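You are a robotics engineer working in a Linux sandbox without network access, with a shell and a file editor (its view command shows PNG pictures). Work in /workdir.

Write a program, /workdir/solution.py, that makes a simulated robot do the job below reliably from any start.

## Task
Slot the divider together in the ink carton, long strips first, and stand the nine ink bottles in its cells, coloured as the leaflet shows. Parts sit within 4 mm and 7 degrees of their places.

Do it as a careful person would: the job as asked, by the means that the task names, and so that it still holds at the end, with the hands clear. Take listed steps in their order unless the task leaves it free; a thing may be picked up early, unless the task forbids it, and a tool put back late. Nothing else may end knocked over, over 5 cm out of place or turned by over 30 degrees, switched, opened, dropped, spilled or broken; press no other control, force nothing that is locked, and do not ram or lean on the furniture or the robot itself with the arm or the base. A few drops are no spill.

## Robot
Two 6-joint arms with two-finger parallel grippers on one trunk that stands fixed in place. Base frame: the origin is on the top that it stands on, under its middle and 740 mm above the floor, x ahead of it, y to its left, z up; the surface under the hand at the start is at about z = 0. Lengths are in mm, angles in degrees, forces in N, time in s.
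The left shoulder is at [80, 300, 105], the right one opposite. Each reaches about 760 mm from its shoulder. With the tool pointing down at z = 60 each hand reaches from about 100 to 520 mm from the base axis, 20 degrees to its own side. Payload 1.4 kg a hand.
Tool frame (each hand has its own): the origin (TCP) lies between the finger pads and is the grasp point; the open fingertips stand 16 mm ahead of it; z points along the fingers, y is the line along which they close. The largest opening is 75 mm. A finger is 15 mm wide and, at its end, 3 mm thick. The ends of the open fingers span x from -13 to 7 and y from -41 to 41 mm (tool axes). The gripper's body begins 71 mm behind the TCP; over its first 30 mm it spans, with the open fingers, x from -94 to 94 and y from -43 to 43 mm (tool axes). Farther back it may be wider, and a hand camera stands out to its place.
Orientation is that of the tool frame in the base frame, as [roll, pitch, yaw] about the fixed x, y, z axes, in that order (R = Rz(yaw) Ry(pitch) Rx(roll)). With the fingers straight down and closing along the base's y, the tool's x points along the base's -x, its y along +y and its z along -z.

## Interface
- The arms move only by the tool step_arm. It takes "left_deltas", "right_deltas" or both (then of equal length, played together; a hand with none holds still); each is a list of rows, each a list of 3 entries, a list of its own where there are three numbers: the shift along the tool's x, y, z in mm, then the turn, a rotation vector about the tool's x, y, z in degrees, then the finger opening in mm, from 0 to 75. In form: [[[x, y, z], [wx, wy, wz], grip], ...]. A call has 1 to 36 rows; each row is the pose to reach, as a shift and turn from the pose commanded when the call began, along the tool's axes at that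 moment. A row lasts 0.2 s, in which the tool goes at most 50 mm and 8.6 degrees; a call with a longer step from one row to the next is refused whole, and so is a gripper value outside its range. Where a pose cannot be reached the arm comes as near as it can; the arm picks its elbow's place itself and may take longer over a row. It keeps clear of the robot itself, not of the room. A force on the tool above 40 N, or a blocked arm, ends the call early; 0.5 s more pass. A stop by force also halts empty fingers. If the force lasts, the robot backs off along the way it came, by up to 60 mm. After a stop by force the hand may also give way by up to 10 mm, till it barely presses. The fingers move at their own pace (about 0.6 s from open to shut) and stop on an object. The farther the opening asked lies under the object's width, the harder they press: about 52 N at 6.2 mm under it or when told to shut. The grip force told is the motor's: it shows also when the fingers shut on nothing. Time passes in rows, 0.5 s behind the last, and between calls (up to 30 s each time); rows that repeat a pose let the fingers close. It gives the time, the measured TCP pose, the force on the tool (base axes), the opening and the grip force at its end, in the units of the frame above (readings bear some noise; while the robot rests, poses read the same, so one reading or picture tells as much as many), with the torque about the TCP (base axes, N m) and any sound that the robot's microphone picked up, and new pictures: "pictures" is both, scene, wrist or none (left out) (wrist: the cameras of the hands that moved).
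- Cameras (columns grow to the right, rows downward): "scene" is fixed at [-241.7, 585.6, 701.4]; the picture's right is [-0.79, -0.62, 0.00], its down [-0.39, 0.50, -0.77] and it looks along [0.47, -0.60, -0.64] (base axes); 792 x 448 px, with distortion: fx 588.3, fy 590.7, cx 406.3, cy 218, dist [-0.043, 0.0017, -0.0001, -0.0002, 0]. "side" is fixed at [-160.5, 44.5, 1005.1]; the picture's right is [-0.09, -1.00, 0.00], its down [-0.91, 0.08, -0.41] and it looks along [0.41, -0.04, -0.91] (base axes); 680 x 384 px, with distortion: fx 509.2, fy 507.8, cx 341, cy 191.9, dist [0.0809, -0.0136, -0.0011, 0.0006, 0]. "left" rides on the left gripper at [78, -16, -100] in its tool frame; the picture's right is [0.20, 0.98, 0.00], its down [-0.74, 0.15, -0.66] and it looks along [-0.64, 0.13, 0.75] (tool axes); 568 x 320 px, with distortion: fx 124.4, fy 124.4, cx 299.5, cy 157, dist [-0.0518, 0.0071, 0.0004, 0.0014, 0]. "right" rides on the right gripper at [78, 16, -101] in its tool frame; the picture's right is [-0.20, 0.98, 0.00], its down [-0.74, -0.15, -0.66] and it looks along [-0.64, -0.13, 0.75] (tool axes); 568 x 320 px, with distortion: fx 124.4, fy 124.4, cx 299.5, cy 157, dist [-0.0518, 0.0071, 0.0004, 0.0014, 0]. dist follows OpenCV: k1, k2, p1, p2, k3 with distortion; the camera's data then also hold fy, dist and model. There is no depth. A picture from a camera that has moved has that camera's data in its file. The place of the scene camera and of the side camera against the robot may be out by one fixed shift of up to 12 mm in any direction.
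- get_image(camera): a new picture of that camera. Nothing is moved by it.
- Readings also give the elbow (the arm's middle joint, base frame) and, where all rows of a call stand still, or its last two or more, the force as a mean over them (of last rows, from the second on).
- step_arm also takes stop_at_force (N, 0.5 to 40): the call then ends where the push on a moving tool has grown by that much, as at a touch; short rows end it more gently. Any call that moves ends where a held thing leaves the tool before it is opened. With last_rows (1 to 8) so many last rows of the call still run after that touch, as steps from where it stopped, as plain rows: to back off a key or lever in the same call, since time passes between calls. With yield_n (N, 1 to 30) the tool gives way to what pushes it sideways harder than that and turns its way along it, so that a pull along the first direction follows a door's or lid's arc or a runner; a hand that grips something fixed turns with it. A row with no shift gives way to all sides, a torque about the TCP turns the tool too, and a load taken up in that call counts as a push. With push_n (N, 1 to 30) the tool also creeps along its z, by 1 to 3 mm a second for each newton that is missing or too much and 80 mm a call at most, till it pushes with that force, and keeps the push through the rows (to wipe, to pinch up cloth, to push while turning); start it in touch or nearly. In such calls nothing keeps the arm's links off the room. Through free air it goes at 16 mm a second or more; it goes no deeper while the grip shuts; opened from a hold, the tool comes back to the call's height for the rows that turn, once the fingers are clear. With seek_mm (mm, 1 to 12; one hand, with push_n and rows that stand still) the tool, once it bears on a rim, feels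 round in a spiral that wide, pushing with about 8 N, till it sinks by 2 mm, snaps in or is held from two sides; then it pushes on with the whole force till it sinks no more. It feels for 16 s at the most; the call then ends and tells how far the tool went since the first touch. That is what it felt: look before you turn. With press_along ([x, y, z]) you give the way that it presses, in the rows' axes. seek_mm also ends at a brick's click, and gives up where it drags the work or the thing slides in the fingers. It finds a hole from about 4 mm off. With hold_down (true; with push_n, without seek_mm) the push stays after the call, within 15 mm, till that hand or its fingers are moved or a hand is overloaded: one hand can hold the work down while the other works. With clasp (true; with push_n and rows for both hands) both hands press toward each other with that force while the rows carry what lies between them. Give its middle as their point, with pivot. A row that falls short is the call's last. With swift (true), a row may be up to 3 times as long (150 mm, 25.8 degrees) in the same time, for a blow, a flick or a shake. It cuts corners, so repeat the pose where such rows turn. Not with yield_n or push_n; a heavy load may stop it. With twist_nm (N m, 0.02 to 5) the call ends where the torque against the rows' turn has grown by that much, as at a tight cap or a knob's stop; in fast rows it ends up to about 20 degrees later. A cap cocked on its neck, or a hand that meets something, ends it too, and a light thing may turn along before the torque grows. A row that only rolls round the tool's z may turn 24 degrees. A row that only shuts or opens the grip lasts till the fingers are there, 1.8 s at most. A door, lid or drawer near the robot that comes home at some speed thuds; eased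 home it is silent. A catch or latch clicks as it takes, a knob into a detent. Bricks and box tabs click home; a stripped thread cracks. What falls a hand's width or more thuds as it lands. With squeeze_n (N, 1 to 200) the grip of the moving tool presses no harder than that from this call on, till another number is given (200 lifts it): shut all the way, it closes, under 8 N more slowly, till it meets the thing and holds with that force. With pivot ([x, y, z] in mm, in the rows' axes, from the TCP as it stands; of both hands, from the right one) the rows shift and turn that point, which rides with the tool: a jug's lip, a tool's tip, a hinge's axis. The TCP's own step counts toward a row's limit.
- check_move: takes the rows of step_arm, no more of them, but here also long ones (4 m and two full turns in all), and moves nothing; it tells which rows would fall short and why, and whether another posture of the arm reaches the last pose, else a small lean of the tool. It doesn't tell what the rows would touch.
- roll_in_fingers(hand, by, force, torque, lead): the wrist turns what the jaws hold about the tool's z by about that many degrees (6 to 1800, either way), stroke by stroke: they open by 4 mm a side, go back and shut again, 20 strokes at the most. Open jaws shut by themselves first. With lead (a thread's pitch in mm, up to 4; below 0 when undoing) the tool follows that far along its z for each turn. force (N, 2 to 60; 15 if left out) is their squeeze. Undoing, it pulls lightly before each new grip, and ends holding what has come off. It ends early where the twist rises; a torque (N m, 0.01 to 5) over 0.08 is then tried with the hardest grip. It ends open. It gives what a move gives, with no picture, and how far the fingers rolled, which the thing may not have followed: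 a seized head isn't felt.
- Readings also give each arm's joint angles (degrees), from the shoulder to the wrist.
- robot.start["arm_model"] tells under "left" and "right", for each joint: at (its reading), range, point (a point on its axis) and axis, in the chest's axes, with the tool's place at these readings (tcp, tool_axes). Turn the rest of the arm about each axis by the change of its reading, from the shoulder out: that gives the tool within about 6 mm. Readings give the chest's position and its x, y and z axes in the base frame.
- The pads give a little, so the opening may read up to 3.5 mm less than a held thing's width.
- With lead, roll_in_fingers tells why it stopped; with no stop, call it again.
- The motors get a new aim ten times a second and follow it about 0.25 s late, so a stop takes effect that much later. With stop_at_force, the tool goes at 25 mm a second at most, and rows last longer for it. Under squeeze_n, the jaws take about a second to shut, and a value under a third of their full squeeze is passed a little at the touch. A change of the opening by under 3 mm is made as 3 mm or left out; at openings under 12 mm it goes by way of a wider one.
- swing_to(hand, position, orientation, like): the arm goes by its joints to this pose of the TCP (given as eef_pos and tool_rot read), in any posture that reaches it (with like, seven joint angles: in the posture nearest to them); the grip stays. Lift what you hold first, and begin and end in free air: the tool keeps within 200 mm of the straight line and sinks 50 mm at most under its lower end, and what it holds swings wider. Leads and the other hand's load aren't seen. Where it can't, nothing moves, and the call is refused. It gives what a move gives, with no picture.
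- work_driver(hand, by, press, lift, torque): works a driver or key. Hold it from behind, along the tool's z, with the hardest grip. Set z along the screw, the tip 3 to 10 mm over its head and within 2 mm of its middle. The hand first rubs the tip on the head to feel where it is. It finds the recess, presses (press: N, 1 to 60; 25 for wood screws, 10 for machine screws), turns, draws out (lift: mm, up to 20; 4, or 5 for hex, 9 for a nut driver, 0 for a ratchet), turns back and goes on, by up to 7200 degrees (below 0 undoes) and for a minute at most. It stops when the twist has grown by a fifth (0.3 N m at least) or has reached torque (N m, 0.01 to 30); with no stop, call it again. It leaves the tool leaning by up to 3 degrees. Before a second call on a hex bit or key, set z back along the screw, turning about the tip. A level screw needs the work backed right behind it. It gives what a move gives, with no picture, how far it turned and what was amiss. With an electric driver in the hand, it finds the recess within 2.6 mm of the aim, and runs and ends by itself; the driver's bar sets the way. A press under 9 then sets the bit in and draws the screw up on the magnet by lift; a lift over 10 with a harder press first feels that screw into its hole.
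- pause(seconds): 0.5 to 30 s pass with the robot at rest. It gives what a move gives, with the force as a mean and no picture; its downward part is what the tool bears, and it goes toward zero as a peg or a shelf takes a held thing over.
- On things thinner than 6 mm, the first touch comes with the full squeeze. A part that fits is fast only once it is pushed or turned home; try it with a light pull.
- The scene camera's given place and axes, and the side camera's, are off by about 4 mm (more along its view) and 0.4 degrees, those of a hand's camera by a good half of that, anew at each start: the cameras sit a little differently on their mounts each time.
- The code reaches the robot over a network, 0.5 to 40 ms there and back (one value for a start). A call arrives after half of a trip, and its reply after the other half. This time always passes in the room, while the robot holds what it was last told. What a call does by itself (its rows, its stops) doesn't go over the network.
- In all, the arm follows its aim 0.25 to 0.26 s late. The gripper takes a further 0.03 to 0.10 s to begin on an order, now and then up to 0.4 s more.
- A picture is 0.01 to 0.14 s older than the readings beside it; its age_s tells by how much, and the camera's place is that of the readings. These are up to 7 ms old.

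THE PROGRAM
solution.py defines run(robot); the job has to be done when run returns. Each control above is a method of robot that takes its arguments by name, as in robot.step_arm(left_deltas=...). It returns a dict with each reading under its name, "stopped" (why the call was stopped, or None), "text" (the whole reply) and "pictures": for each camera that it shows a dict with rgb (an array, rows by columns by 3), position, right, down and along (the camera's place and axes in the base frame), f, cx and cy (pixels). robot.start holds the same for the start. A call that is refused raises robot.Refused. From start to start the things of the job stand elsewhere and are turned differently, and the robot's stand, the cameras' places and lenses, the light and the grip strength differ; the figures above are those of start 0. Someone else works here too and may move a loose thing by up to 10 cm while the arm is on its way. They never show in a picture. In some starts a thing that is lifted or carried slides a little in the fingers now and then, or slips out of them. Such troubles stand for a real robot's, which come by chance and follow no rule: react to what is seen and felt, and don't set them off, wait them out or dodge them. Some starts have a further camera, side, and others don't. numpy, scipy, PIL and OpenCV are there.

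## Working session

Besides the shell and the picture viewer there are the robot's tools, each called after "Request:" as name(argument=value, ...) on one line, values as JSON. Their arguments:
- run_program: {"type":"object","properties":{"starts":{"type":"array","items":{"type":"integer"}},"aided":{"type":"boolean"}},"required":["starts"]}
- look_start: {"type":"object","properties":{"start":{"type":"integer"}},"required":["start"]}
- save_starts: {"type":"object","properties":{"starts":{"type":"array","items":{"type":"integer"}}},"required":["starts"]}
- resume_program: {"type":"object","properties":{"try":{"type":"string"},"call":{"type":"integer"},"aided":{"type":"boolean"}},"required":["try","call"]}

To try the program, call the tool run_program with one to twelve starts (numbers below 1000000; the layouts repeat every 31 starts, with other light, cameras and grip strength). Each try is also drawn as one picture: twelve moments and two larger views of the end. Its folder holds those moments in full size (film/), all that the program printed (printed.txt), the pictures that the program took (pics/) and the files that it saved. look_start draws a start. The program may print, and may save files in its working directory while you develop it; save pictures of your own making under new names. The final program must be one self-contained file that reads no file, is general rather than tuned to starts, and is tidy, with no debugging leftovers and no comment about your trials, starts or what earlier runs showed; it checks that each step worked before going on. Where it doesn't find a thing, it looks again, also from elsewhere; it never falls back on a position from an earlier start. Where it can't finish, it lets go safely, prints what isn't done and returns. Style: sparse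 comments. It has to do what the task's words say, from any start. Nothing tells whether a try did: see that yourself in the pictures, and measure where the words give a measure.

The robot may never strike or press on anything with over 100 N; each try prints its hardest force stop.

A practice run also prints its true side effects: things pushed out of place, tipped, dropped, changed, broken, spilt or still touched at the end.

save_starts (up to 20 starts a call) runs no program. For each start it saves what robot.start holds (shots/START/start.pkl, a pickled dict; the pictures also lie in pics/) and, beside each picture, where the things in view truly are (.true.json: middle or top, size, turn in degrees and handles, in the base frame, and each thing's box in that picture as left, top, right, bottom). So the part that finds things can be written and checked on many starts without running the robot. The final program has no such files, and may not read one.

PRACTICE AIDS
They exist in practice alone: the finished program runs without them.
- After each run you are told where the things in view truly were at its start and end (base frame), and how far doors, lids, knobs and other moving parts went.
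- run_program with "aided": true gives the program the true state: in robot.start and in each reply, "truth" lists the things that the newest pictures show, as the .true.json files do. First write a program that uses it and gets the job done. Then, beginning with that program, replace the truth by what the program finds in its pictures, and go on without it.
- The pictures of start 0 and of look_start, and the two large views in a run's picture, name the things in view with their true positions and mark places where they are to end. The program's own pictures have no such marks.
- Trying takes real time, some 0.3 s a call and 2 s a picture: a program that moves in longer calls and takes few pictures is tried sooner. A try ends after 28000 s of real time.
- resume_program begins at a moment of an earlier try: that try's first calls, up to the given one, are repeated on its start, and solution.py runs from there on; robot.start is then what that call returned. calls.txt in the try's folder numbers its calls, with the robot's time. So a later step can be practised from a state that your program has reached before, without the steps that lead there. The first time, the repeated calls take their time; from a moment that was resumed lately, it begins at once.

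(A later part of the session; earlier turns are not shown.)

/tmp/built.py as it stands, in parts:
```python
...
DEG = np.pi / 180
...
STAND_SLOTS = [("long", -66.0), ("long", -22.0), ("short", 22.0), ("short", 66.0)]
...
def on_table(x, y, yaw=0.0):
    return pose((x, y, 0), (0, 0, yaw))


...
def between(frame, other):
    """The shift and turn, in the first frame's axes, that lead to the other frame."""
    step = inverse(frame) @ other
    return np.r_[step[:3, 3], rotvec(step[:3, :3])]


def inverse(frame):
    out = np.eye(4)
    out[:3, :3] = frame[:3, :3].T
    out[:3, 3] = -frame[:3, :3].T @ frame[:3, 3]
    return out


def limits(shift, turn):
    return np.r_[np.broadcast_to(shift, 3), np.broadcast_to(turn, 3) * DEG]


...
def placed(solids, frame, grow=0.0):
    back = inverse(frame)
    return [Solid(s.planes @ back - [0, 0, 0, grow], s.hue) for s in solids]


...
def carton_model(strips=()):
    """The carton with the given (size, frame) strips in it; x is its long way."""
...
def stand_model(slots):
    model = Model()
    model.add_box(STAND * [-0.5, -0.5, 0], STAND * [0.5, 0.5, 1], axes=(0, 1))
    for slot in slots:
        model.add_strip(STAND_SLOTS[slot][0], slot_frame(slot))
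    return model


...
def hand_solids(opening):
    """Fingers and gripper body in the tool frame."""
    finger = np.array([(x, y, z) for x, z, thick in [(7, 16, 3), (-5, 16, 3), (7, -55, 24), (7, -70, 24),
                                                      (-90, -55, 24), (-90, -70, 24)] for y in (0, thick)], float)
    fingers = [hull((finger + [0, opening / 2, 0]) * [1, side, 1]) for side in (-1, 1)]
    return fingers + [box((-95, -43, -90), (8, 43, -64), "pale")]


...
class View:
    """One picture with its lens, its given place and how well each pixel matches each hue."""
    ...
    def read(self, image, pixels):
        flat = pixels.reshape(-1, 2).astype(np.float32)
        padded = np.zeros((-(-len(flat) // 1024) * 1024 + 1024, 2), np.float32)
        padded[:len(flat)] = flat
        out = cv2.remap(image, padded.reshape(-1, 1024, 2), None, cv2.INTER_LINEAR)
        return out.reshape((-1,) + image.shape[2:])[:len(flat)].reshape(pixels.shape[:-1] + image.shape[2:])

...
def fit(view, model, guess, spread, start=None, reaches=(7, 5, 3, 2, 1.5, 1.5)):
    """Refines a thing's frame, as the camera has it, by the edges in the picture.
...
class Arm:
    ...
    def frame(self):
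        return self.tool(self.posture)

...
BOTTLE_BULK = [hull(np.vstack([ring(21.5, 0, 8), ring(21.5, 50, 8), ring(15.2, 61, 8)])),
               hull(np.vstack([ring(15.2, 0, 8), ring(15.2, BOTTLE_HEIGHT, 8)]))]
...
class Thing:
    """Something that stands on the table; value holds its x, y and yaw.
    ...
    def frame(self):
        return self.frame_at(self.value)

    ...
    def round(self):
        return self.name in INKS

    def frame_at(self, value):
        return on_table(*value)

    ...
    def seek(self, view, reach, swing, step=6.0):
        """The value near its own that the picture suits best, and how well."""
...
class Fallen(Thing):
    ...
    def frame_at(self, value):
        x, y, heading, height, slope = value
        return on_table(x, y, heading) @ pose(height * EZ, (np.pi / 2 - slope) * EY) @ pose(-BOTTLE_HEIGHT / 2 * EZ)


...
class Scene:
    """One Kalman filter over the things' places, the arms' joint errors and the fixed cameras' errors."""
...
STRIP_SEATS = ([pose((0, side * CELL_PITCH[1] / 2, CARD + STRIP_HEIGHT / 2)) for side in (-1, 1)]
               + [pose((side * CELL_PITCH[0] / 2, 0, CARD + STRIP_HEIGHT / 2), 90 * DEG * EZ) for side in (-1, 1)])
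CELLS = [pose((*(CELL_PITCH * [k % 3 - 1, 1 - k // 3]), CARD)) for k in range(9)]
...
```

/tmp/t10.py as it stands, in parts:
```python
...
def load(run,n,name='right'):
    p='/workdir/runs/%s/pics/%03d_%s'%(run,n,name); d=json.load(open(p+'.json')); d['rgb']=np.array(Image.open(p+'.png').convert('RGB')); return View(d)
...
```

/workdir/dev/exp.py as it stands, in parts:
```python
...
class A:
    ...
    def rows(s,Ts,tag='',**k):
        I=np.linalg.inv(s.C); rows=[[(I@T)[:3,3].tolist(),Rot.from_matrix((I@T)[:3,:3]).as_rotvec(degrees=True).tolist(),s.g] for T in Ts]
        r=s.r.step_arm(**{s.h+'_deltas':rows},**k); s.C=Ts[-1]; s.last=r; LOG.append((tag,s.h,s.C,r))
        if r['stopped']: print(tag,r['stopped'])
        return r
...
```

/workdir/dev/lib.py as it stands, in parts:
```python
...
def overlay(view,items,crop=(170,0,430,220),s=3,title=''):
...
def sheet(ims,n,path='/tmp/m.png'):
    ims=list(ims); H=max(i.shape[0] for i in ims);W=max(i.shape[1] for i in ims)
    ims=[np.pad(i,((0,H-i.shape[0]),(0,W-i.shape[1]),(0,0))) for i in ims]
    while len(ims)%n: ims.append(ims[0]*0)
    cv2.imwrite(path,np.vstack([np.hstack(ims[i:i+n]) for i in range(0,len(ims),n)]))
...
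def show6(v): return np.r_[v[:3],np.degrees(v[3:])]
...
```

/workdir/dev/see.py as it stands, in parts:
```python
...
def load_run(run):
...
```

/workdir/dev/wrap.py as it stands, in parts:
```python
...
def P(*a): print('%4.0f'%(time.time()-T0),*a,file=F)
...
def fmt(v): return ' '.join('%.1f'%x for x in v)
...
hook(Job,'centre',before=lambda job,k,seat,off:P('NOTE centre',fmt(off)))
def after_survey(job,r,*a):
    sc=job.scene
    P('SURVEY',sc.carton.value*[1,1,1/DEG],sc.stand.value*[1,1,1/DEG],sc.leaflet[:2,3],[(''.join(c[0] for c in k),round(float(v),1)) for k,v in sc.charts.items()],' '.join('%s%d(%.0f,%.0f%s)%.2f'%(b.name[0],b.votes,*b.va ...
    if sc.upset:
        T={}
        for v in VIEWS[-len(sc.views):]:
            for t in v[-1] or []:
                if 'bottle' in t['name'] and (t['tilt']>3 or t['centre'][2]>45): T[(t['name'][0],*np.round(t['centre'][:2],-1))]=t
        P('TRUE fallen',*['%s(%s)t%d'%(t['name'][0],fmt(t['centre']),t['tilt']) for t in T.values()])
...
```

View /tmp/m.png

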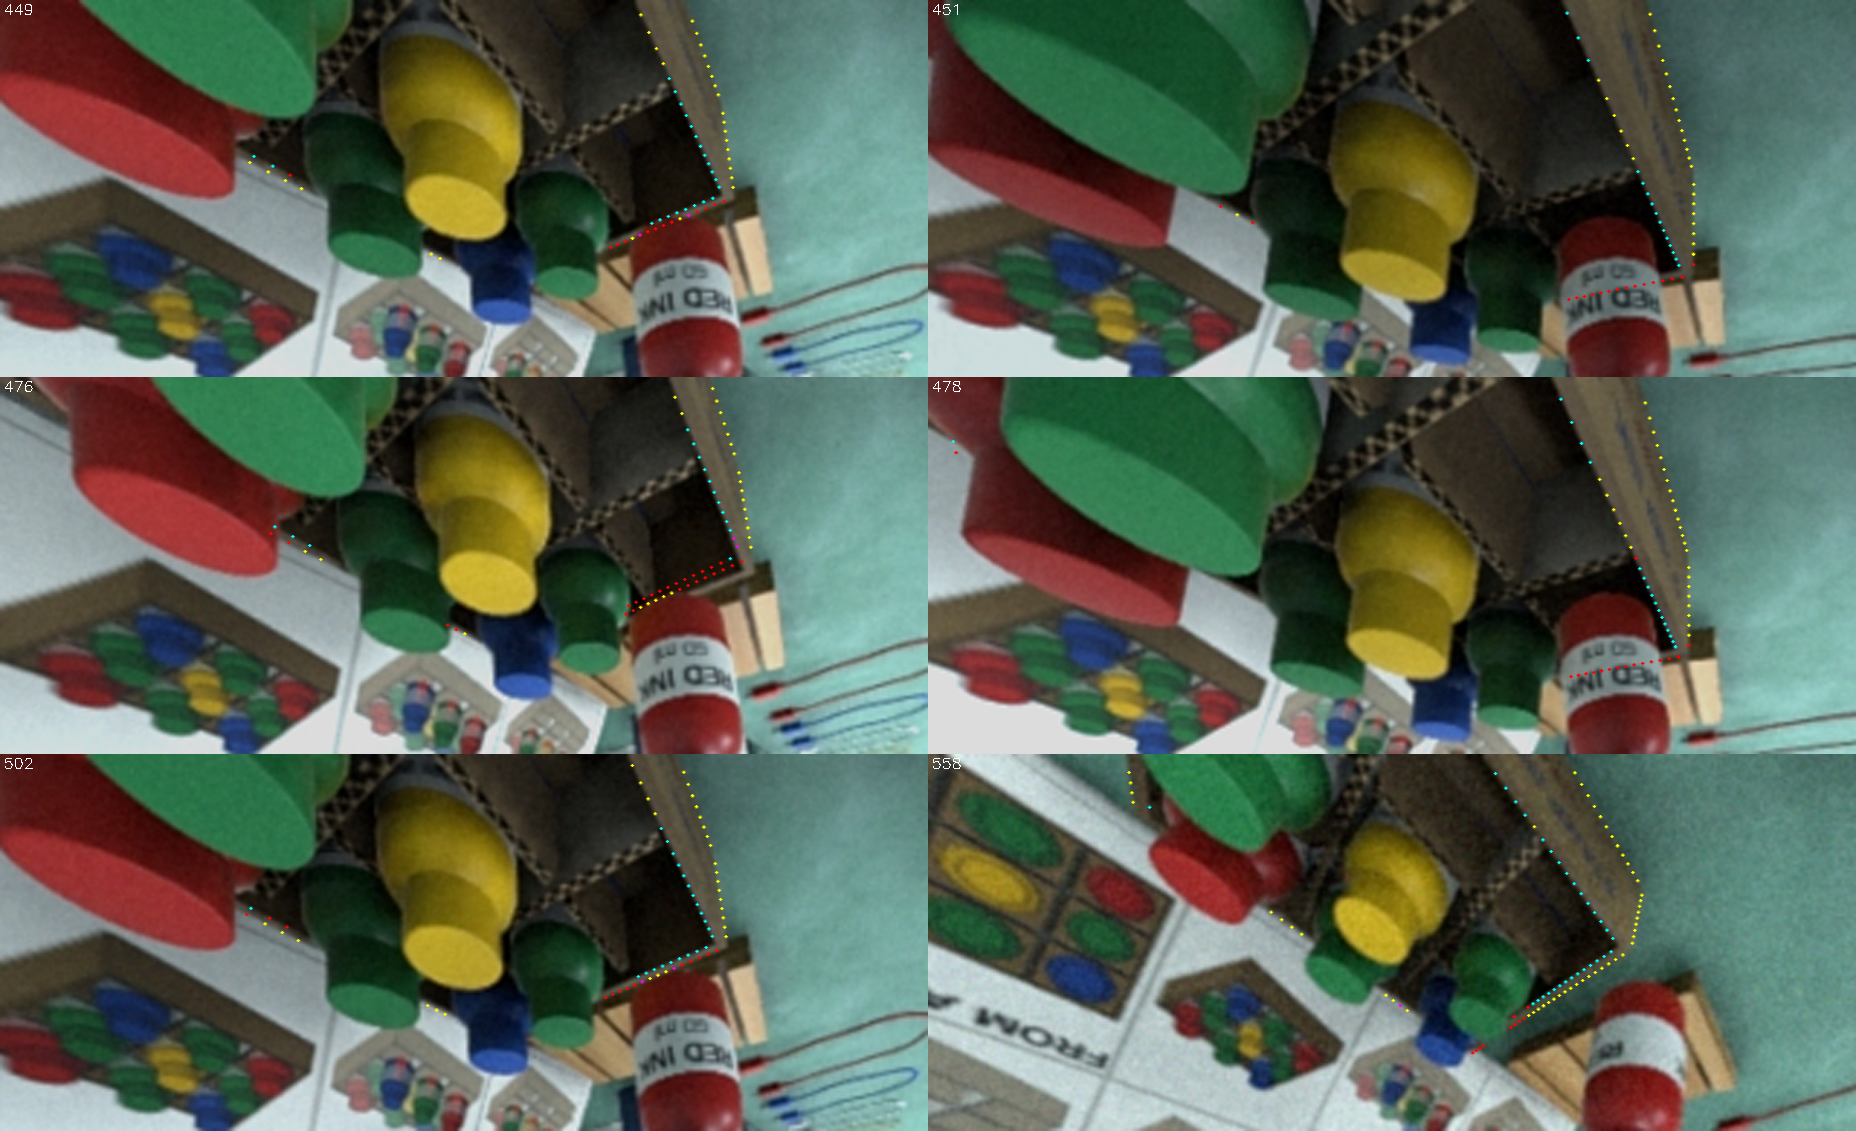

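```bash
cd /workdir/dev; cat mk.sh; python - <<'EOF'
s=open('wrap.py').read()
s=s.replace("def after_survey(job,r,*a):","""_ft=Scene.fit_thing
def fit_thing(sc,view,thing,start,spread):
    r=_ft(sc,view,thing,start,spread); f=r[0]
    if thing.name=='carton' and (f.support<0.7 or r[1]>15 or spread is not sc.spread or thing.lost):
        P('        FIT pic',view.n,view.eye.name,'moved' if spread is not sc.spread else 'tight','sup %.2f n %d surp %.0f'%(f.support,f.count,r[1]),'from',fmt(start*[1,1,1/DEG]),'to',fmt((thing.value+r[2][sc.rows[thing]])*[1,1,1/DEG]))
    return r
Scene.fit_thing=fit_thing
def after_survey(job,r,*a):""")
open('wrap.py','w').write(s)
EOF
./mk.sh ""
```

```text
#!/bin/bash
# mk.sh 'args'  -> dev wrapper as solution.py
printf "import sys\nsys.path.insert(0,'/workdir/dev')\nimport wrap\ndef run(robot):\n    wrap.main(robot,%s)\n" "$1" > /workdir/solution.py
```

Request:
run_program(starts=[626,657], aided=true)

```text
start 626: the program ran to its end; ended at 775 s after 535 calls; force stops 0; side effects: none; picture: runs/048_start626/film.png
truly, at the start (base frame, mm): ink carton middle [320.0, 184.0, 25.0], turned -92.0 degrees; long divider strip middle [276.0, 376.0, 33.0], turned -99.0 degrees; short divider strip middle [363.0, 363.0, 33.0], turned -99.0 degrees; long divider strip middle [320.0, 369.0, 33.0], turned -99.0 degrees; short divider strip middle [406.0, 356.0, 33.0], turned -99.0 degrees; red ink bottle middle [182.0, 256.0, 40.0], turned 111.0 degrees; green ink bottle middle [188.0, 116.0, 40.0], turned 40.0 degrees; blue ink bottle middle [275.0, -45.0, 40.0], turned 140.0 degrees; green ink bottle middle [374.0, 20.0, 40.0], turned 95.0 degrees; yellow ink bottle middle [424.0, -46.0, 40.0], turned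 3.0 degrees; green ink bottle middle [81.0, -90.0, 40.0], turned 24.0 degrees; blue ink bottle middle [116.0, 160.0, 40.0], turned 123.0 degrees; green ink bottle middle [378.0, -106.0, 40.0], turned -171.0 degrees; red ink bottle middle [306.0, -209.0, 40.0], turned -172.0 degrees; strip stand middle [341.0, 366.0, 11.0], turned -99.0 degrees; ink carton leaflet middle [546.0, 206.0, 133.0], turned -90.0 degrees
truly, at the end (base frame, mm): ink carton middle [309.0, 190.0, 25.0], turned -89.0 degrees; long divider strip middle [331.0, 191.0, 25.0], turned 92.0 degrees; short divider strip middle [309.0, 164.0, 25.0], turned -179.0 degrees; long divider strip middle [285.0, 189.0, 25.0], turned 91.0 degrees; short divider strip middle [308.0, 217.0, 25.0], turned -179.0 degrees; red ink bottle middle [261.0, 242.0, 43.0], turned 82.0 degrees; green ink bottle middle [261.0, 188.0, 43.0], turned 41.0 degrees; blue ink bottle middle [354.0, 246.0, 43.0], turned -173.0 degrees; green ink bottle middle [309.0, 136.0, 43.0], turned 111.0 degrees; yellow ink bottle middle [308.0, 189.0, 43.0], turned 33.0 degrees; green ink bottle middle [353.0, 190.0, 43.0], turned 131.0 degrees; blue ink bottle middle [262.0, 136.0, 43.0], turned 125.0 degrees; green ink bottle middle [308.0, 242.0, 43.0], turned -126.0 degrees; red ink bottle middle [355.0, 139.0, 43.0], turned -125.0 degrees; strip stand middle [343.0, 366.0, 11.0], turned -99.0 degrees; red plug middle [303.0, 502.0, 7.0], turned -90.0 degrees
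Done: the divider is built and the nine bottles stand in their cells.
worst long 2: 1.6 mm 0 deg | short 2: 0.7 mm 0 deg | bottle 9: 3.1 mm 0 deg
real time 1035 s, 182 pictures, 311 MB

start 657: the program ran to its end; ended at 855 s after 555 calls; force stops 0; side effects: none; picture: runs/048_start657/film.png
truly, at the start (base frame, mm): ink carton middle [320.0, 184.0, 25.0], turned -92.0 degrees; long divider strip middle [276.0, 376.0, 33.0], turned -99.0 degrees; short divider strip middle [363.0, 363.0, 33.0], turned -99.0 degrees; long divider strip middle [320.0, 369.0, 33.0], turned -99.0 degrees; short divider strip middle [406.0, 356.0, 33.0], turned -99.0 degrees; red ink bottle middle [182.0, 256.0, 40.0], turned 111.0 degrees; green ink bottle middle [188.0, 116.0, 40.0], turned 40.0 degrees; blue ink bottle middle [275.0, -45.0, 40.0], turned 140.0 degrees; green ink bottle middle [374.0, 20.0, 40.0], turned 95.0 degrees; yellow ink bottle middle [424.0, -46.0, 40.0], turned 3.0 degrees; green ink bottle middle [81.0, -90.0, 40.0], turned 24.0 degrees; blue ink bottle middle [116.0, 160.0, 40.0], turned 123.0 degrees; green ink bottle middle [378.0, -106.0, 40.0], turned -171.0 degrees; red ink bottle middle [306.0, -209.0, 40.0], turned -172.0 degrees; strip stand middle [341.0, 366.0, 11.0], turned -99.0 degrees; ink carton leaflet middle [546.0, 206.0, 133.0], turned -90.0 degrees
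truly, at the end (base frame, mm): ink carton middle [310.0, 183.0, 25.0], turned -94.0 degrees; long divider strip middle [287.0, 185.0, 25.0], turned 85.0 degrees; short divider strip middle [312.0, 209.0, 25.0], turned 176.0 degrees; long divider strip middle [333.0, 181.0, 25.0], turned 86.0 degrees; short divider strip middle [307.0, 157.0, 25.0], turned 176.0 degrees; red ink bottle middle [351.0, 127.0, 43.0], turned 62.0 degrees; green ink bottle middle [355.0, 180.0, 43.0], turned 69.0 degrees; blue ink bottle middle [260.0, 134.0, 43.0], turned 153.0 degrees; green ink bottle middle [315.0, 235.0, 43.0], turned 118.0 degrees; yellow ink bottle middle [311.0, 184.0, 43.0], turned 30.0 degrees; green ink bottle middle [262.0, 188.0, 43.0], turned 138.0 degrees; blue ink bottle middle [359.0, 233.0, 43.0], turned 149.0 degrees; green ink bottle middle [307.0, 130.0, 43.0], turned -163.0 degrees; red ink bottle middle [266.0, 238.0, 43.0], turned -115.0 degrees; strip stand middle [343.0, 366.0, 11.0], turned -99.0 degrees; red plug middle [303.0, 502.0, 7.0], turned -90.0 degrees
Done: the divider is built and the nine bottles stand in their cells.
worst long 2: 0.6 mm 0 deg | short 2: 1.2 mm 0 deg | bottle 9: 2.2 mm 0 deg
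real time 1143 s, 193 pictures, 305 MB
```

```bash
cd /workdir; for r in 048_start626 048_start657; do echo == $r; grep -E "FIT|NOTE|SURVEY|PLAN|STOPPED" runs/$r/trace.txt | cut -c1-190; done
```

```text
== 048_start626
  45         FIT pic 8 right tight sup 0.66 n 121 surp 13 from 326.8 208.5 96.4 to 321.7 184.5 88.0
  47 SURVEY [321.11 183.14  87.8 ] [343.7  365.28 -99.16] [452.48 209.28] [('bgrgygrgb', 2.2)] r2(184,257)0.94 r2(305,-211)0.92 g2(377,-108)0.85 g2(374,19)0.83 b2(275,-46)0.90 y2(424,-48)0.8
  50 PLAN long  call 18 left cost 1.5 tilt 0 x -4 pick 180 place 180 way [ 1. -0. -0.] angle 6 Thing [343.7 365.3  -1.7]
 125 PLAN long  call 52 left cost 1.1 tilt 0 x -4 pick 180 place 180 way [-1.  0.  0.] angle 6 Thing [344.6 365.6  -1.7]
 196 PLAN short  call 87 left cost 2.3 tilt 20 x -2 pick 180 place -90 way [-0. -1.  0.] angle 7 Thing [345.2 365.4  -1.7]
 262 PLAN short  call 122 left cost 2.1 tilt 20 x -2 pick 180 place -90 way [ 0.  1. -0.] angle 7 Thing [346.4 365.7  -1.7]
 308         FIT pic 54 left tight sup 0.93 n 199 surp 20 from 321.9 184.1 88.2 to 318.7 186.6 89.0
 331 PLAN blue  call 157 left cost 1.4 tilt 12 x -1 pick -45 place -135 way [0. 1. 0.] angle 9 Thing [116.8 160.1  -0. ]
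 400 PLAN green  call 196 left cost 1.3 tilt 12 x -1 pick -60 place -150 way [0. 1. 0.] angle 9 Thing [189.4 116.2  -0. ]
 461 PLAN red  call 228 left cost 2.7 tilt 12 x -1 pick 15 place -105 way [0. 1. 0.] angle 9 Thing [184.6 255.9  -0. ]
 526 PLAN green  call 260 left cost 1.2 tilt 22 x -2 pick -45 place -120 way [-0. -1. -0.] angle 14 Thing [375.1  18.2   0. ]
 599 NOTE centre 1.3 3.1 -0.0
 633 PLAN yellow  call 332 left cost 2.0 tilt 32 x -3 pick -45 place -105 way [-0. -1. -0.] angle 14 Thing [425.2 -48.2  -0. ]
 638         FIT pic 114 left tight sup 0.00 n 0 surp 0 from 311.3 188.4 90.6 to 311.3 188.4 90.6
 638         FIT pic 114 left moved sup 0.00 n 0 surp 0 from 311.3 188.4 90.6 to 311.3 188.4 90.6
 641         FIT pic 115 left tight sup 0.00 n 0 surp 0 from 311.9 188.2 90.6 to 311.9 188.2 90.6
 642         FIT pic 115 left moved sup 0.00 n 0 surp 0 from 311.9 188.2 90.6 to 311.9 188.2 90.6
 643         FIT pic 116 left tight sup 0.00 n 0 surp 0 from 311.8 188.3 90.6 to 311.8 188.3 90.6
 643         FIT pic 116 left moved sup 0.00 n 0 surp 0 from 311.8 188.3 90.6 to 311.8 188.3 90.6
 699 PLAN green  call 366 left cost 2.2 tilt 32 x -3 pick -60 place -105 way [-0. -1. -0.] angle 14 Thing [ 378.  -108.1    0. ]
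 705         FIT pic 125 left tight sup 0.00 n 0 surp 0 from 311.5 189.2 90.6 to 311.5 189.2 90.6
 705         FIT pic 125 left moved sup 0.00 n 0 surp 0 from 311.5 189.2 90.6 to 311.5 189.2 90.6
 708         FIT pic 126 left tight sup 0.00 n 0 surp 0 from 311.7 189.6 90.7 to 311.7 189.6 90.7
 708         FIT pic 126 left moved sup 0.00 n 0 surp 0 from 311.7 189.6 90.7 to 311.7 189.6 90.7
 710         FIT pic 127 left tight sup 0.00 n 0 surp 0 from 311.7 189.7 90.7 to 311.7 189.7 90.7
 710         FIT pic 127 left moved sup 0.00 n 0 surp 0 from 311.7 189.7 90.7 to 311.7 189.7 90.7
 767 PLAN red  call 397 left cost 3.1 tilt 42 x -5 pick -60 place -105 way [-0. -1. -0.] angle 9 Thing [ 305.8 -211.6   -0. ]
 774         FIT pic 136 left tight sup 0.00 n 0 surp 0 from 311.8 190.2 90.8 to 311.8 190.2 90.8
 774         FIT pic 136 left moved sup 0.00 n 0 surp 0 from 311.8 190.2 90.8 to 311.8 190.2 90.8
 776         FIT pic 137 left tight sup 0.00 n 0 surp 0 from 312.3 190.0 90.8 to 312.3 190.0 90.8
 776         FIT pic 137 left moved sup 0.00 n 0 surp 0 from 312.3 190.0 90.8 to 312.3 190.0 90.8
 779         FIT pic 138 left tight sup 0.00 n 0 surp 0 from 312.2 190.0 90.8 to 312.2 190.0 90.8
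 779         FIT pic 138 left moved sup 0.00 n 0 surp 0 from 312.2 190.0 90.8 to 312.2 190.0 90.8
 847 NOTE centre -0.1 3.5 -0.0
 880 PLAN green  call 460 left cost 1.8 tilt 32 x -3 pick -120 place -105 way [-0. -1. -0.] angle 9 Thing [ 80.7 -91.3  -0. ]
 886         FIT pic 157 left tight sup 0.00 n 0 surp 0 from 312.5 188.4 90.4 to 312.5 188.4 90.4
 886         FIT pic 157 left moved sup 0.00 n 0 surp 0 from 312.5 188.4 90.4 to 312.5 188.4 90.4
 889         FIT pic 158 left tight sup 0.00 n 0 surp 0 from 311.6 189.0 90.4 to 311.6 189.0 90.4
 889         FIT pic 158 left moved sup 0.00 n 0 surp 0 from 311.6 189.0 90.4 to 311.6 189.0 90.4
 890         FIT pic 159 left tight sup 0.00 n 0 surp 0 from 311.6 189.0 90.4 to 311.6 189.0 90.4
 890         FIT pic 159 left moved sup 0.00 n 0 surp 0 from 311.6 189.0 90.4 to 311.6 189.0 90.4
 929         FIT pic 165 left moved sup 0.83 n 10 surp 0 from 311.1 188.5 90.9 to 309.4 188.3 89.7
 940         FIT pic 166 left moved sup 0.82 n 10 surp 0 from 311.1 188.5 90.9 to 310.3 188.1 91.3
 954 PLAN blue  call 493 left cost 1.4 tilt 22 x -2 pick -60 place -105 way [-0. -1. -0.] angle 9 Thing [275.7 -46.   -0. ]
== 048_start657
  45         FIT pic 6 left tight sup 0.97 n 234 surp 20 from 318.4 184.8 -90.1 to 322.4 186.2 -91.7
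  49         FIT pic 8 right tight sup 0.61 n 123 surp 5 from 326.5 201.7 -84.3 to 320.4 185.1 -91.9
  49         FIT pic 8 right moved sup 0.59 n 121 surp 3 from 326.5 201.7 -84.3 to 325.1 186.8 -92.8
  51 SURVEY [320.34 184.66 -91.94] [342.35 367.01 -99.08] [459.2  206.72] [('bgrgygrgb', 1.9)] g2(188,118)0.89 g2(378,-108)0.88 g2(80,-90)0.85 g2(375,21)0.87 b2(275,-44)0.90 y2(422,-51)0.86 
  53 PLAN long  call 18 left cost 1.4 tilt 0 x -4 pick 180 place 0 way [1. 0. 0.] angle 6 Thing [342.3 367.   -1.7]
 111         FIT pic 16 left tight sup 1.00 n 206 surp 24 from 321.2 183.7 -92.1 to 320.5 179.5 -91.4
 131 PLAN long  call 52 left cost 1.2 tilt 0 x -4 pick 180 place -0 way [-1. -0. -0.] angle 6 Thing [343.4 366.6  -1.7]
 181         FIT pic 28 left tight sup 1.00 n 207 surp 22 from 319.9 180.1 -91.3 to 320.8 184.3 -90.8
 203 PLAN short  call 87 left cost 2.1 tilt 20 x -2 pick 180 place 90 way [0. 1. 0.] angle 7 Thing [343.3 366.2  -1.7]
 270 PLAN short  call 121 left cost 2.3 tilt 20 x -2 pick 180 place 90 way [-0. -1. -0.] angle 7 Thing [343.8 366.1  -1.7]
 283 NOTE the stand is no longer there
 322         FIT pic 55 right tight sup 0.62 n 156 surp 3 from 330.1 185.0 -92.9 to 322.2 185.5 -91.3
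 322         FIT pic 55 right moved sup 0.59 n 152 surp 2 from 330.1 185.0 -92.9 to 327.1 180.3 -92.6
 324         FIT pic 56 right tight sup 0.56 n 118 surp 5 from 328.1 191.9 -91.3 to 322.1 185.4 -91.3
 325         FIT pic 56 right moved sup 0.56 n 115 surp 4 from 328.1 191.9 -91.3 to 325.4 186.3 -92.3
 326 SURVEY [322.15 185.49 -91.28] [344.82 365.84 -99.34] [459.2  206.72] [('bgrgygrgb', 1.9)] g2(189,117)0.89 g2(377,-108)0.91 g2(80,-91)0.85 g2(375,20)0.89 b2(274,-45)0.90 y2(424,-48)0.86 
 329 PLAN short  call 144 left cost 2.4 tilt 0 x -4 pick 180 place 90 way [-0. -1. -0.] angle 7 Thing [344.8 365.8  -1.7]
 381         FIT pic 64 left tight sup 0.31 n 81 surp 12 from 322.9 185.2 -91.1 to 323.0 184.0 -92.6
 381         FIT pic 64 left moved sup 0.85 n 179 surp 2 from 322.9 185.2 -91.1 to 314.4 184.1 -93.1
 407 PLAN blue  call 175 left cost 1.7 tilt 12 x -1 pick -45 place 75 way [0. 1. 0.] angle 9 Thing [116.1 160.7  -0. ]
 417 NOTE the blue has moved
 424 PLAN blue  call 181 left cost 1.4 tilt 22 x -2 pick -45 place 75 way [0. 1. 0.] angle 9 Thing [105.1 108.6  -0. ]
 486 PLAN green  call 211 left cost 1.4 tilt 22 x -2 pick -45 place 75 way [0. 1. 0.] angle 9 Thing [189.6 116.3  -0. ]
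 558 PLAN red  call 250 left cost 2.8 tilt 12 x -1 pick 15 place 60 way [0. 1. 0.] angle 9 Thing [184.4 256.2  -0. ]
 625 PLAN green  call 287 left cost 1.2 tilt 22 x -2 pick -45 place 75 way [-0. -1. -0.] angle 14 Thing [375.2  18.3   0. ]
 695 PLAN yellow  call 324 left cost 2.1 tilt 32 x -3 pick -45 place 75 way [-0. -1. -0.] angle 14 Thing [424.4 -48.8  -0. ]
 701         FIT pic 118 left tight sup 0.00 n 0 surp 0 from 312.9 182.5 -94.7 to 312.9 182.5 -94.7
 701         FIT pic 118 left moved sup 0.00 n 0 surp 0 from 312.9 182.5 -94.7 to 312.9 182.5 -94.7
 704         FIT pic 119 left tight sup 0.00 n 0 surp 0 from 313.7 182.3 -94.7 to 313.7 182.3 -94.7
 704         FIT pic 119 left moved sup 0.00 n 0 surp 0 from 313.7 182.3 -94.7 to 313.7 182.3 -94.7
 707         FIT pic 120 left tight sup 0.00 n 0 surp 0 from 313.7 182.4 -94.7 to 313.7 182.4 -94.7
 707         FIT pic 120 left moved sup 0.00 n 0 surp 0 from 313.7 182.4 -94.7 to 313.7 182.4 -94.7
 767 PLAN green  call 356 left cost 2.5 tilt 32 x -3 pick -60 place 45 way [-0. -1. -0.] angle 14 Thing [ 377.5 -109.     0. ]
 774         FIT pic 129 left tight sup 0.00 n 0 surp 0 from 312.6 182.4 -94.6 to 312.6 182.4 -94.6
 774         FIT pic 129 left moved sup 0.00 n 0 surp 0 from 312.6 182.4 -94.6 to 312.6 182.4 -94.6
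 777         FIT pic 130 left tight sup 0.00 n 0 surp 0 from 312.9 182.6 -94.6 to 312.9 182.6 -94.6
 777         FIT pic 130 left moved sup 0.00 n 0 surp 0 from 312.9 182.6 -94.6 to 312.9 182.6 -94.6
 779         FIT pic 131 left tight sup 0.00 n 0 surp 0 from 312.9 182.8 -94.6 to 312.9 182.8 -94.6
 779         FIT pic 131 left moved sup 0.00 n 0 surp 0 from 312.9 182.8 -94.6 to 312.9 182.8 -94.6
 846 PLAN red  call 394 right cost 3.0 tilt 42 x -5 pick 15 place 165 way [-0. -1. -0.] angle 9 Thing [ 305.5 -212.3   -0. ]
 887         FIT pic 148 right tight sup 0.69 n 40 surp 3 from 311.8 182.7 -94.6 to 311.4 182.7 -94.6
 901         FIT pic 150 right tight sup 0.66 n 38 surp 1 from 310.4 182.4 -94.4 to 310.1 182.4 -94.3
 939 NOTE centre 5.2 -0.5 -0.0
 980 PLAN green  call 472 left cost 2.5 tilt 32 x -3 pick -120 place 90 way [-0. -1. -0.] angle 9 Thing [ 80.8 -91.2   0. ]
 989         FIT pic 166 left tight sup 0.00 n 0 surp 0 from 313.1 182.9 -94.7 to 313.1 182.9 -94.7
 989         FIT pic 166 left moved sup 0.00 n 0 surp 0 from 313.1 182.9 -94.7 to 313.1 182.9 -94.7
 992         FIT pic 167 left tight sup 0.00 n 0 surp 0 from 313.6 182.7 -94.8 to 313.6 182.7 -94.8
 992         FIT pic 167 left moved sup 0.00 n 0 surp 0 from 313.6 182.7 -94.8 to 313.6 182.7 -94.8
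 994         FIT pic 168 left tight sup 0.00 n 0 surp 0 from 313.7 182.7 -94.8 to 313.7 182.7 -94.8
 994         FIT pic 168 left moved sup 0.00 n 0 surp 0 from 313.7 182.7 -94.8 to 313.7 182.7 -94.8
1046 NOTE centre 2.2 0.8 -0.0
1085 PLAN blue  call 524 left cost 1.8 tilt 32 x -3 pick -60 place 45 way [-0. -1. -0.] angle 9 Thing [275.5 -45.9  -0. ]
```

```bash
cd /workdir/dev; cat > /tmp/q6.py <<'EOF'
from see import *
import json
def pic(run,n):
    f=glob.glob('/workdir/runs/%s/pics/%03d_*.png'%(run,n))[0]; j=json.load(open(f[:-3]+'json')); j['rgb']=cv2.imread(f)[...,::-1].copy()
    v=View(j); v.name=f.split('_')[-1][:-4]; return v
strips=[(size,seat) for (size,_),seat in zip(STAND_SLOTS,STRIP_SEATS)]
chart='blue green red green yellow green'.split()
st=pickle.load(open('/workdir/runs/048_start626/states.pkl','rb'))[-3][2]
for n in (469,471,496,498,519,521,525,537):
    v=pic('047_start626',n)
    t=Thing('carton',carton_model(strips),[319,188,-94*DEG])
    for ink,cell in zip(chart,CELLS): t.contents+=[s._replace(hue=ink) for s in placed(BOTTLE_BULK,cell)]
    mount=st['arms'][v.name=='right'][1]
    v.in_front=placed(hand_solids(26),inverse(mount),2.0)+placed(placed(t.contents,t.frame,1.5),inverse(v.frame))
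    for reach in (0,60):
        start,score=t.seek(v,reach,reach/3*DEG) if reach else (t.value,1.0)
        out=[]
        for sp in (limits((12,12,12),(2,2,2)),limits((60,60,3),(1,1,15))):
            f=fit(v,t.model,inverse(v.frame)@t.frame,np.diag(sp**2),inverse(v.frame)@t.frame_at(start))
            out.append('sup %.2f n %d at %s'%(f.support,f.count,(v.frame@f.frame)[:2,3].round()))
        print(n,v.name,reach,(start*[1,1,1/DEG]).round(),'%.2f'%score,*out,sep=' | ')
for n in (449,558):
    v=pic('047_start626',n); m=st['arms'][v.name=='right'][1]; print(n,(v.frame@inverse(m))[:3,3].round())
EOF
PYTHONPATH=.:$PYTHONPATH python /tmp/q6.py; grep -n -B8 -A2 "stand is no longer" ../runs/048_start657/trace.txt | cut -c1-170
```

```text
469 | right | 0 | [319. 188. -94.] | 1.00 | sup 0.24 n 40 at [306. 188.] | sup 0.23 n 38 at [313. 192.]
469 | right | 60 | [ 360.  192. -102.] | 0.68 | sup 0.71 n 136 at [353. 181.] | sup 0.71 n 136 at [354. 182.]
471 | right | 0 | [319. 188. -94.] | 1.00 | sup 0.44 n 28 at [333. 190.] | sup 0.53 n 37 at [354. 245.]
471 | right | 60 | [353. 250. -98.] | 0.61 | sup 0.44 n 28 at [333. 190.] | sup 0.53 n 37 at [354. 244.]
496 | right | 0 | [319. 188. -94.] | 1.00 | sup 0.24 n 38 at [306. 186.] | sup 0.24 n 39 at [314. 189.]
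496 | right | 60 | [361. 193. -99.] | 0.69 | sup 0.70 n 135 at [353. 180.] | sup 0.71 n 138 at [354. 180.]
498 | right | 0 | [319. 188. -94.] | 1.00 | sup 0.60 n 32 at [337. 195.] | sup 0.52 n 26 at [352. 239.]
498 | right | 60 | [335. 239. -77.] | 0.58 | sup 0.60 n 32 at [337. 195.] | sup 0.56 n 23 at [322. 239.]
519 | right | 0 | [319. 188. -94.] | 1.00 | sup 0.24 n 40 at [305. 186.] | sup 0.23 n 39 at [311. 190.]
519 | right | 60 | [361. 193. -99.] | 0.67 | sup 0.71 n 137 at [353. 181.] | sup 0.72 n 139 at [354. 182.]
521 | right | 0 | [319. 188. -94.] | 1.00 | sup 0.66 n 33 at [336. 189.] | sup 0.70 n 24 at [336. 241.]
521 | right | 60 | [344. 225. -86.] | 0.58 | sup 0.66 n 33 at [336. 189.] | sup 0.60 n 21 at [336. 245.]
525 | right | 0 | [319. 188. -94.] | 1.00 | sup 0.07 n 8 at [325. 183.] | sup 0.17 n 25 at [334. 206.]
525 | right | 60 | [348. 227. -98.] | 0.68 | sup 0.67 n 122 at [339. 201.] | sup 0.56 n 105 at [340. 202.]
537 | right | 0 | [319. 188. -94.] | 1.00 | sup 0.35 n 20 at [315. 204.] | sup 0.12 n 17 at [340. 228.]
537 | right | 60 | [347. 219. -98.] | 0.69 | sup 0.67 n 124 at [343. 198.] | sup 0.54 n 107 at [344. 199.]
449 [267. 238. 170.]
558 [241. 282. 175.]
155- 266   pic 45 carton out 2.5 sup 1.00 n 207 surp 7 at 323.3 184.6 -91.7 | rel l(1.4 -24.0 25.0)0 s(-25.0 -0.4 25.0)0 l(0.6 23.0 25.0)0
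156- 266 CHECK True pic 45 0.80 off [-0. -1. -0.]
157- 267   pic 46 carton out 0.7 sup 1.00 n 208 surp 2 at 323.7 184.5 -91.7 | rel l(1.4 -24.0 25.0)0 s(-25.0 -0.4 25.0)0 l(0.6 23.0 25.0)0
158- 267 CHECK True pic 46 0.71 off [-0.  -0.5 -0. ]
159- 270 PLAN short  call 121 left cost 2.3 tilt 20 x -2 pick 180 place 90 way [-0. -1. -0.] angle 7 Thing [343.8 366.1  -1.7]
160- 275       go#122 rows 16 err -1.0 1.0 -0.3 | -0.1 -0.2 0.4 -0.2 0.2 0.1 F -7.1 -1.5 -4.0
161- 276   pic 47 stand out 1.3 sup 0.83 n 119 surp 2 at 344.4 366.0 -99.2 | rel -0.9 64.4 116.5 -0.2 -0.1 -179.8
162- 278       go#124 rows 7 err 0.4 -1.4 -0.2 | 0.1 0.4 -0.5 0.5 -0.2 0.5 F -0.9 0.9 2.4
163: 283 NOTE the stand is no longer there
164- 287       go#126 rows 8 err 0.6 -0.5 0.5 | 0.1 -0.1 -0.0 -0.1 -0.0 0.0 F -0.8 1.3 -4.3
165- 287       go#127 rows 2 err 3.4 -0.6 0.7 | 0.1 0.1 -0.2 -0.6 -0.1 -0.1 F -1.5 -1.2 -3.7
```

```bash
cd /workdir/dev; cat > /tmp/q7.py <<'EOF'
from see import *
views,fits=load_run('048_start657')
ims=[]
for n in (47,48):
    v=views[n]; m=stand_model([3]); g=inverse(v.frame)@on_table(344.4,366,-99.2*DEG)
    v.in_front=[f for f in fits if f[0]==47][0][4]
    f=fit(v,m,g,np.diag(limits(3,1)**2)); print(n,f.support,f.count,show6(between(g,f.frame)).round(1))
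    ims.append(overlay(v,[(m,f.frame)],(140,0,440,170),3,str(n)))
sheet(ims,2)
EOF
PYTHONPATH=.:$PYTHONPATH python /tmp/q7.py; grep -h "stand out" ../runs/04[168]*/trace.txt | awk '{print $7}' | sort -n | awk '{a[NR]=$1} END{print NR,a[1],a[2],a[3],a[5],a[10],a[20],a[int(NR/2)]}'
```

```text
47 0.8461538461538461 122 [-0.2 -0.1  1.3 -0.4 -0.  -0.1]
48 0.3962526023594726 69 [-0.6  0.4 -0.  -0.3 -0.3 -0.3]
253 sup sup sup sup sup sup sup
```

View /tmp/m.png

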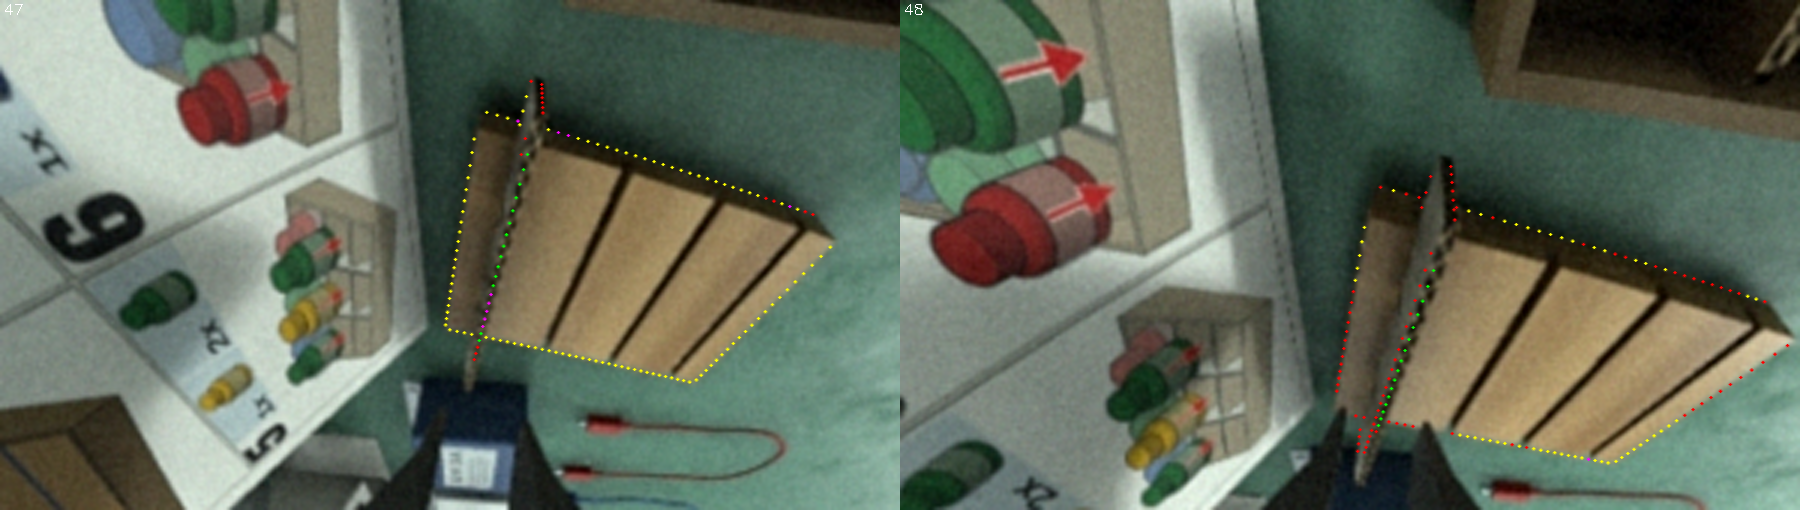

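```bash
cd /workdir/dev; cat > /tmp/q8.py <<'EOF'
from see import *
def casts(d):
    V,FT=pickle.load(open(d+'/views.pkl','rb')); out={}
    for n,name,rgb,focal,centre,dist,frame,truth in V:
        if name not in('left','right'): continue
        rgb=cv2.imdecode(np.frombuffer(rgb,np.uint8),1)
        v=View(dict(rgb=rgb,f=focal[0],fy=focal[1],cx=centre[0]+.5,cy=centre[1]+.5,dist=dist,right=frame[:3,0],down=frame[:3,1],along=frame[:3,2],position=frame[:3,3]))
        out.setdefault(name,[]).append((n,*v.cast,v.level))
    return out
for d in ['/workdir/runs/048_start657','/workdir/runs/048_start626']+sorted(glob.glob('/workdir/runs/046_*')):
    for name,c in casts(d).items():
        c=np.array(c); med=np.median(c[:,1:3],0); dev=np.linalg.norm(c[:,1:3]-med,axis=1)
        print(d[-12:],name,len(c),med.round(2),'dev pct',np.percentile(dev,[50,90,100]).round(2),[(int(r[0]),*(r[1:3]-med).round(2).tolist()) for r in c[dev>0.12]][:6])
EOF
PYTHONPATH=.:$PYTHONPATH python /tmp/q8.py
```

```text
048_start657 left 165 [ 0.   -0.05] dev pct [0.01 0.05 0.2 ] [(36, 0.13, 0.04), (37, 0.13, 0.04), (48, 0.19, 0.06), (58, 0.12, 0.04)]
048_start657 right 24 [ 0.13 -0.04] dev pct [0.01 0.09 0.1 ] []
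048_start626 left 177 [-0.01  0.01] dev pct [0.01 0.04 0.1 ] []
048_start626 right 3 [-0.01  0.03] dev pct [0.   0.02 0.02] []
/046_start20 left 87 [-0.06  0.04] dev pct [0.01 0.03 0.04] []
/046_start20 right 70 [-0.02 -0.01] dev pct [0.02 0.03 0.05] []
046_start207 left 6 [0.03 0.01] dev pct [0.01 0.02 0.02] []
046_start207 right 172 [ 0.06 -0.01] dev pct [0.01 0.03 0.04] []
046_start409 left 168 [ 0.04 -0.03] dev pct [0.01 0.03 0.14] [(48, 0.12, 0.05), (49, 0.13, 0.04), (50, 0.13, 0.04)]
046_start409 right 16 [ 0.04 -0.03] dev pct [0.01 0.02 0.08] []
046_start414 left 94 [ 0.03 -0.05] dev pct [0.01 0.02 0.06] []
046_start414 right 83 [ 0.04 -0.04] dev pct [0.03 0.05 0.05] []
046_start427 left 3 [-0.    0.04] dev pct [0.01 0.01 0.02] []
046_start427 right 168 [-0.03  0.02] dev pct [0.02 0.04 0.06] []
046_start441 left 6 [0.07 0.  ] dev pct [0.01 0.01 0.02] []
046_start441 right 201 [ 0.07 -0.07] dev pct [0.01 0.02 0.04] []
046_start445 left 112 [0.   0.03] dev pct [0.01 0.02 0.05] []
046_start445 right 74 [-0.    0.03] dev pct [0.02 0.06 0.08] []
046_start452 left 3 [0.01 0.05] dev pct [0.01 0.01 0.01] []
046_start452 right 169 [0.   0.05] dev pct [0.02 0.04 0.05] []
046_start458 left 3 [ 0.01 -0.02] dev pct [0.01 0.01 0.01] []
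046_start458 right 157 [-0.01 -0.03] dev pct [0.02 0.03 0.04] []
046_start478 left 9 [ 0.04 -0.  ] dev pct [0.01 0.02 0.02] []
046_start478 right 214 [ 0.05 -0.01] dev pct [0.01 0.04 0.05] []
```

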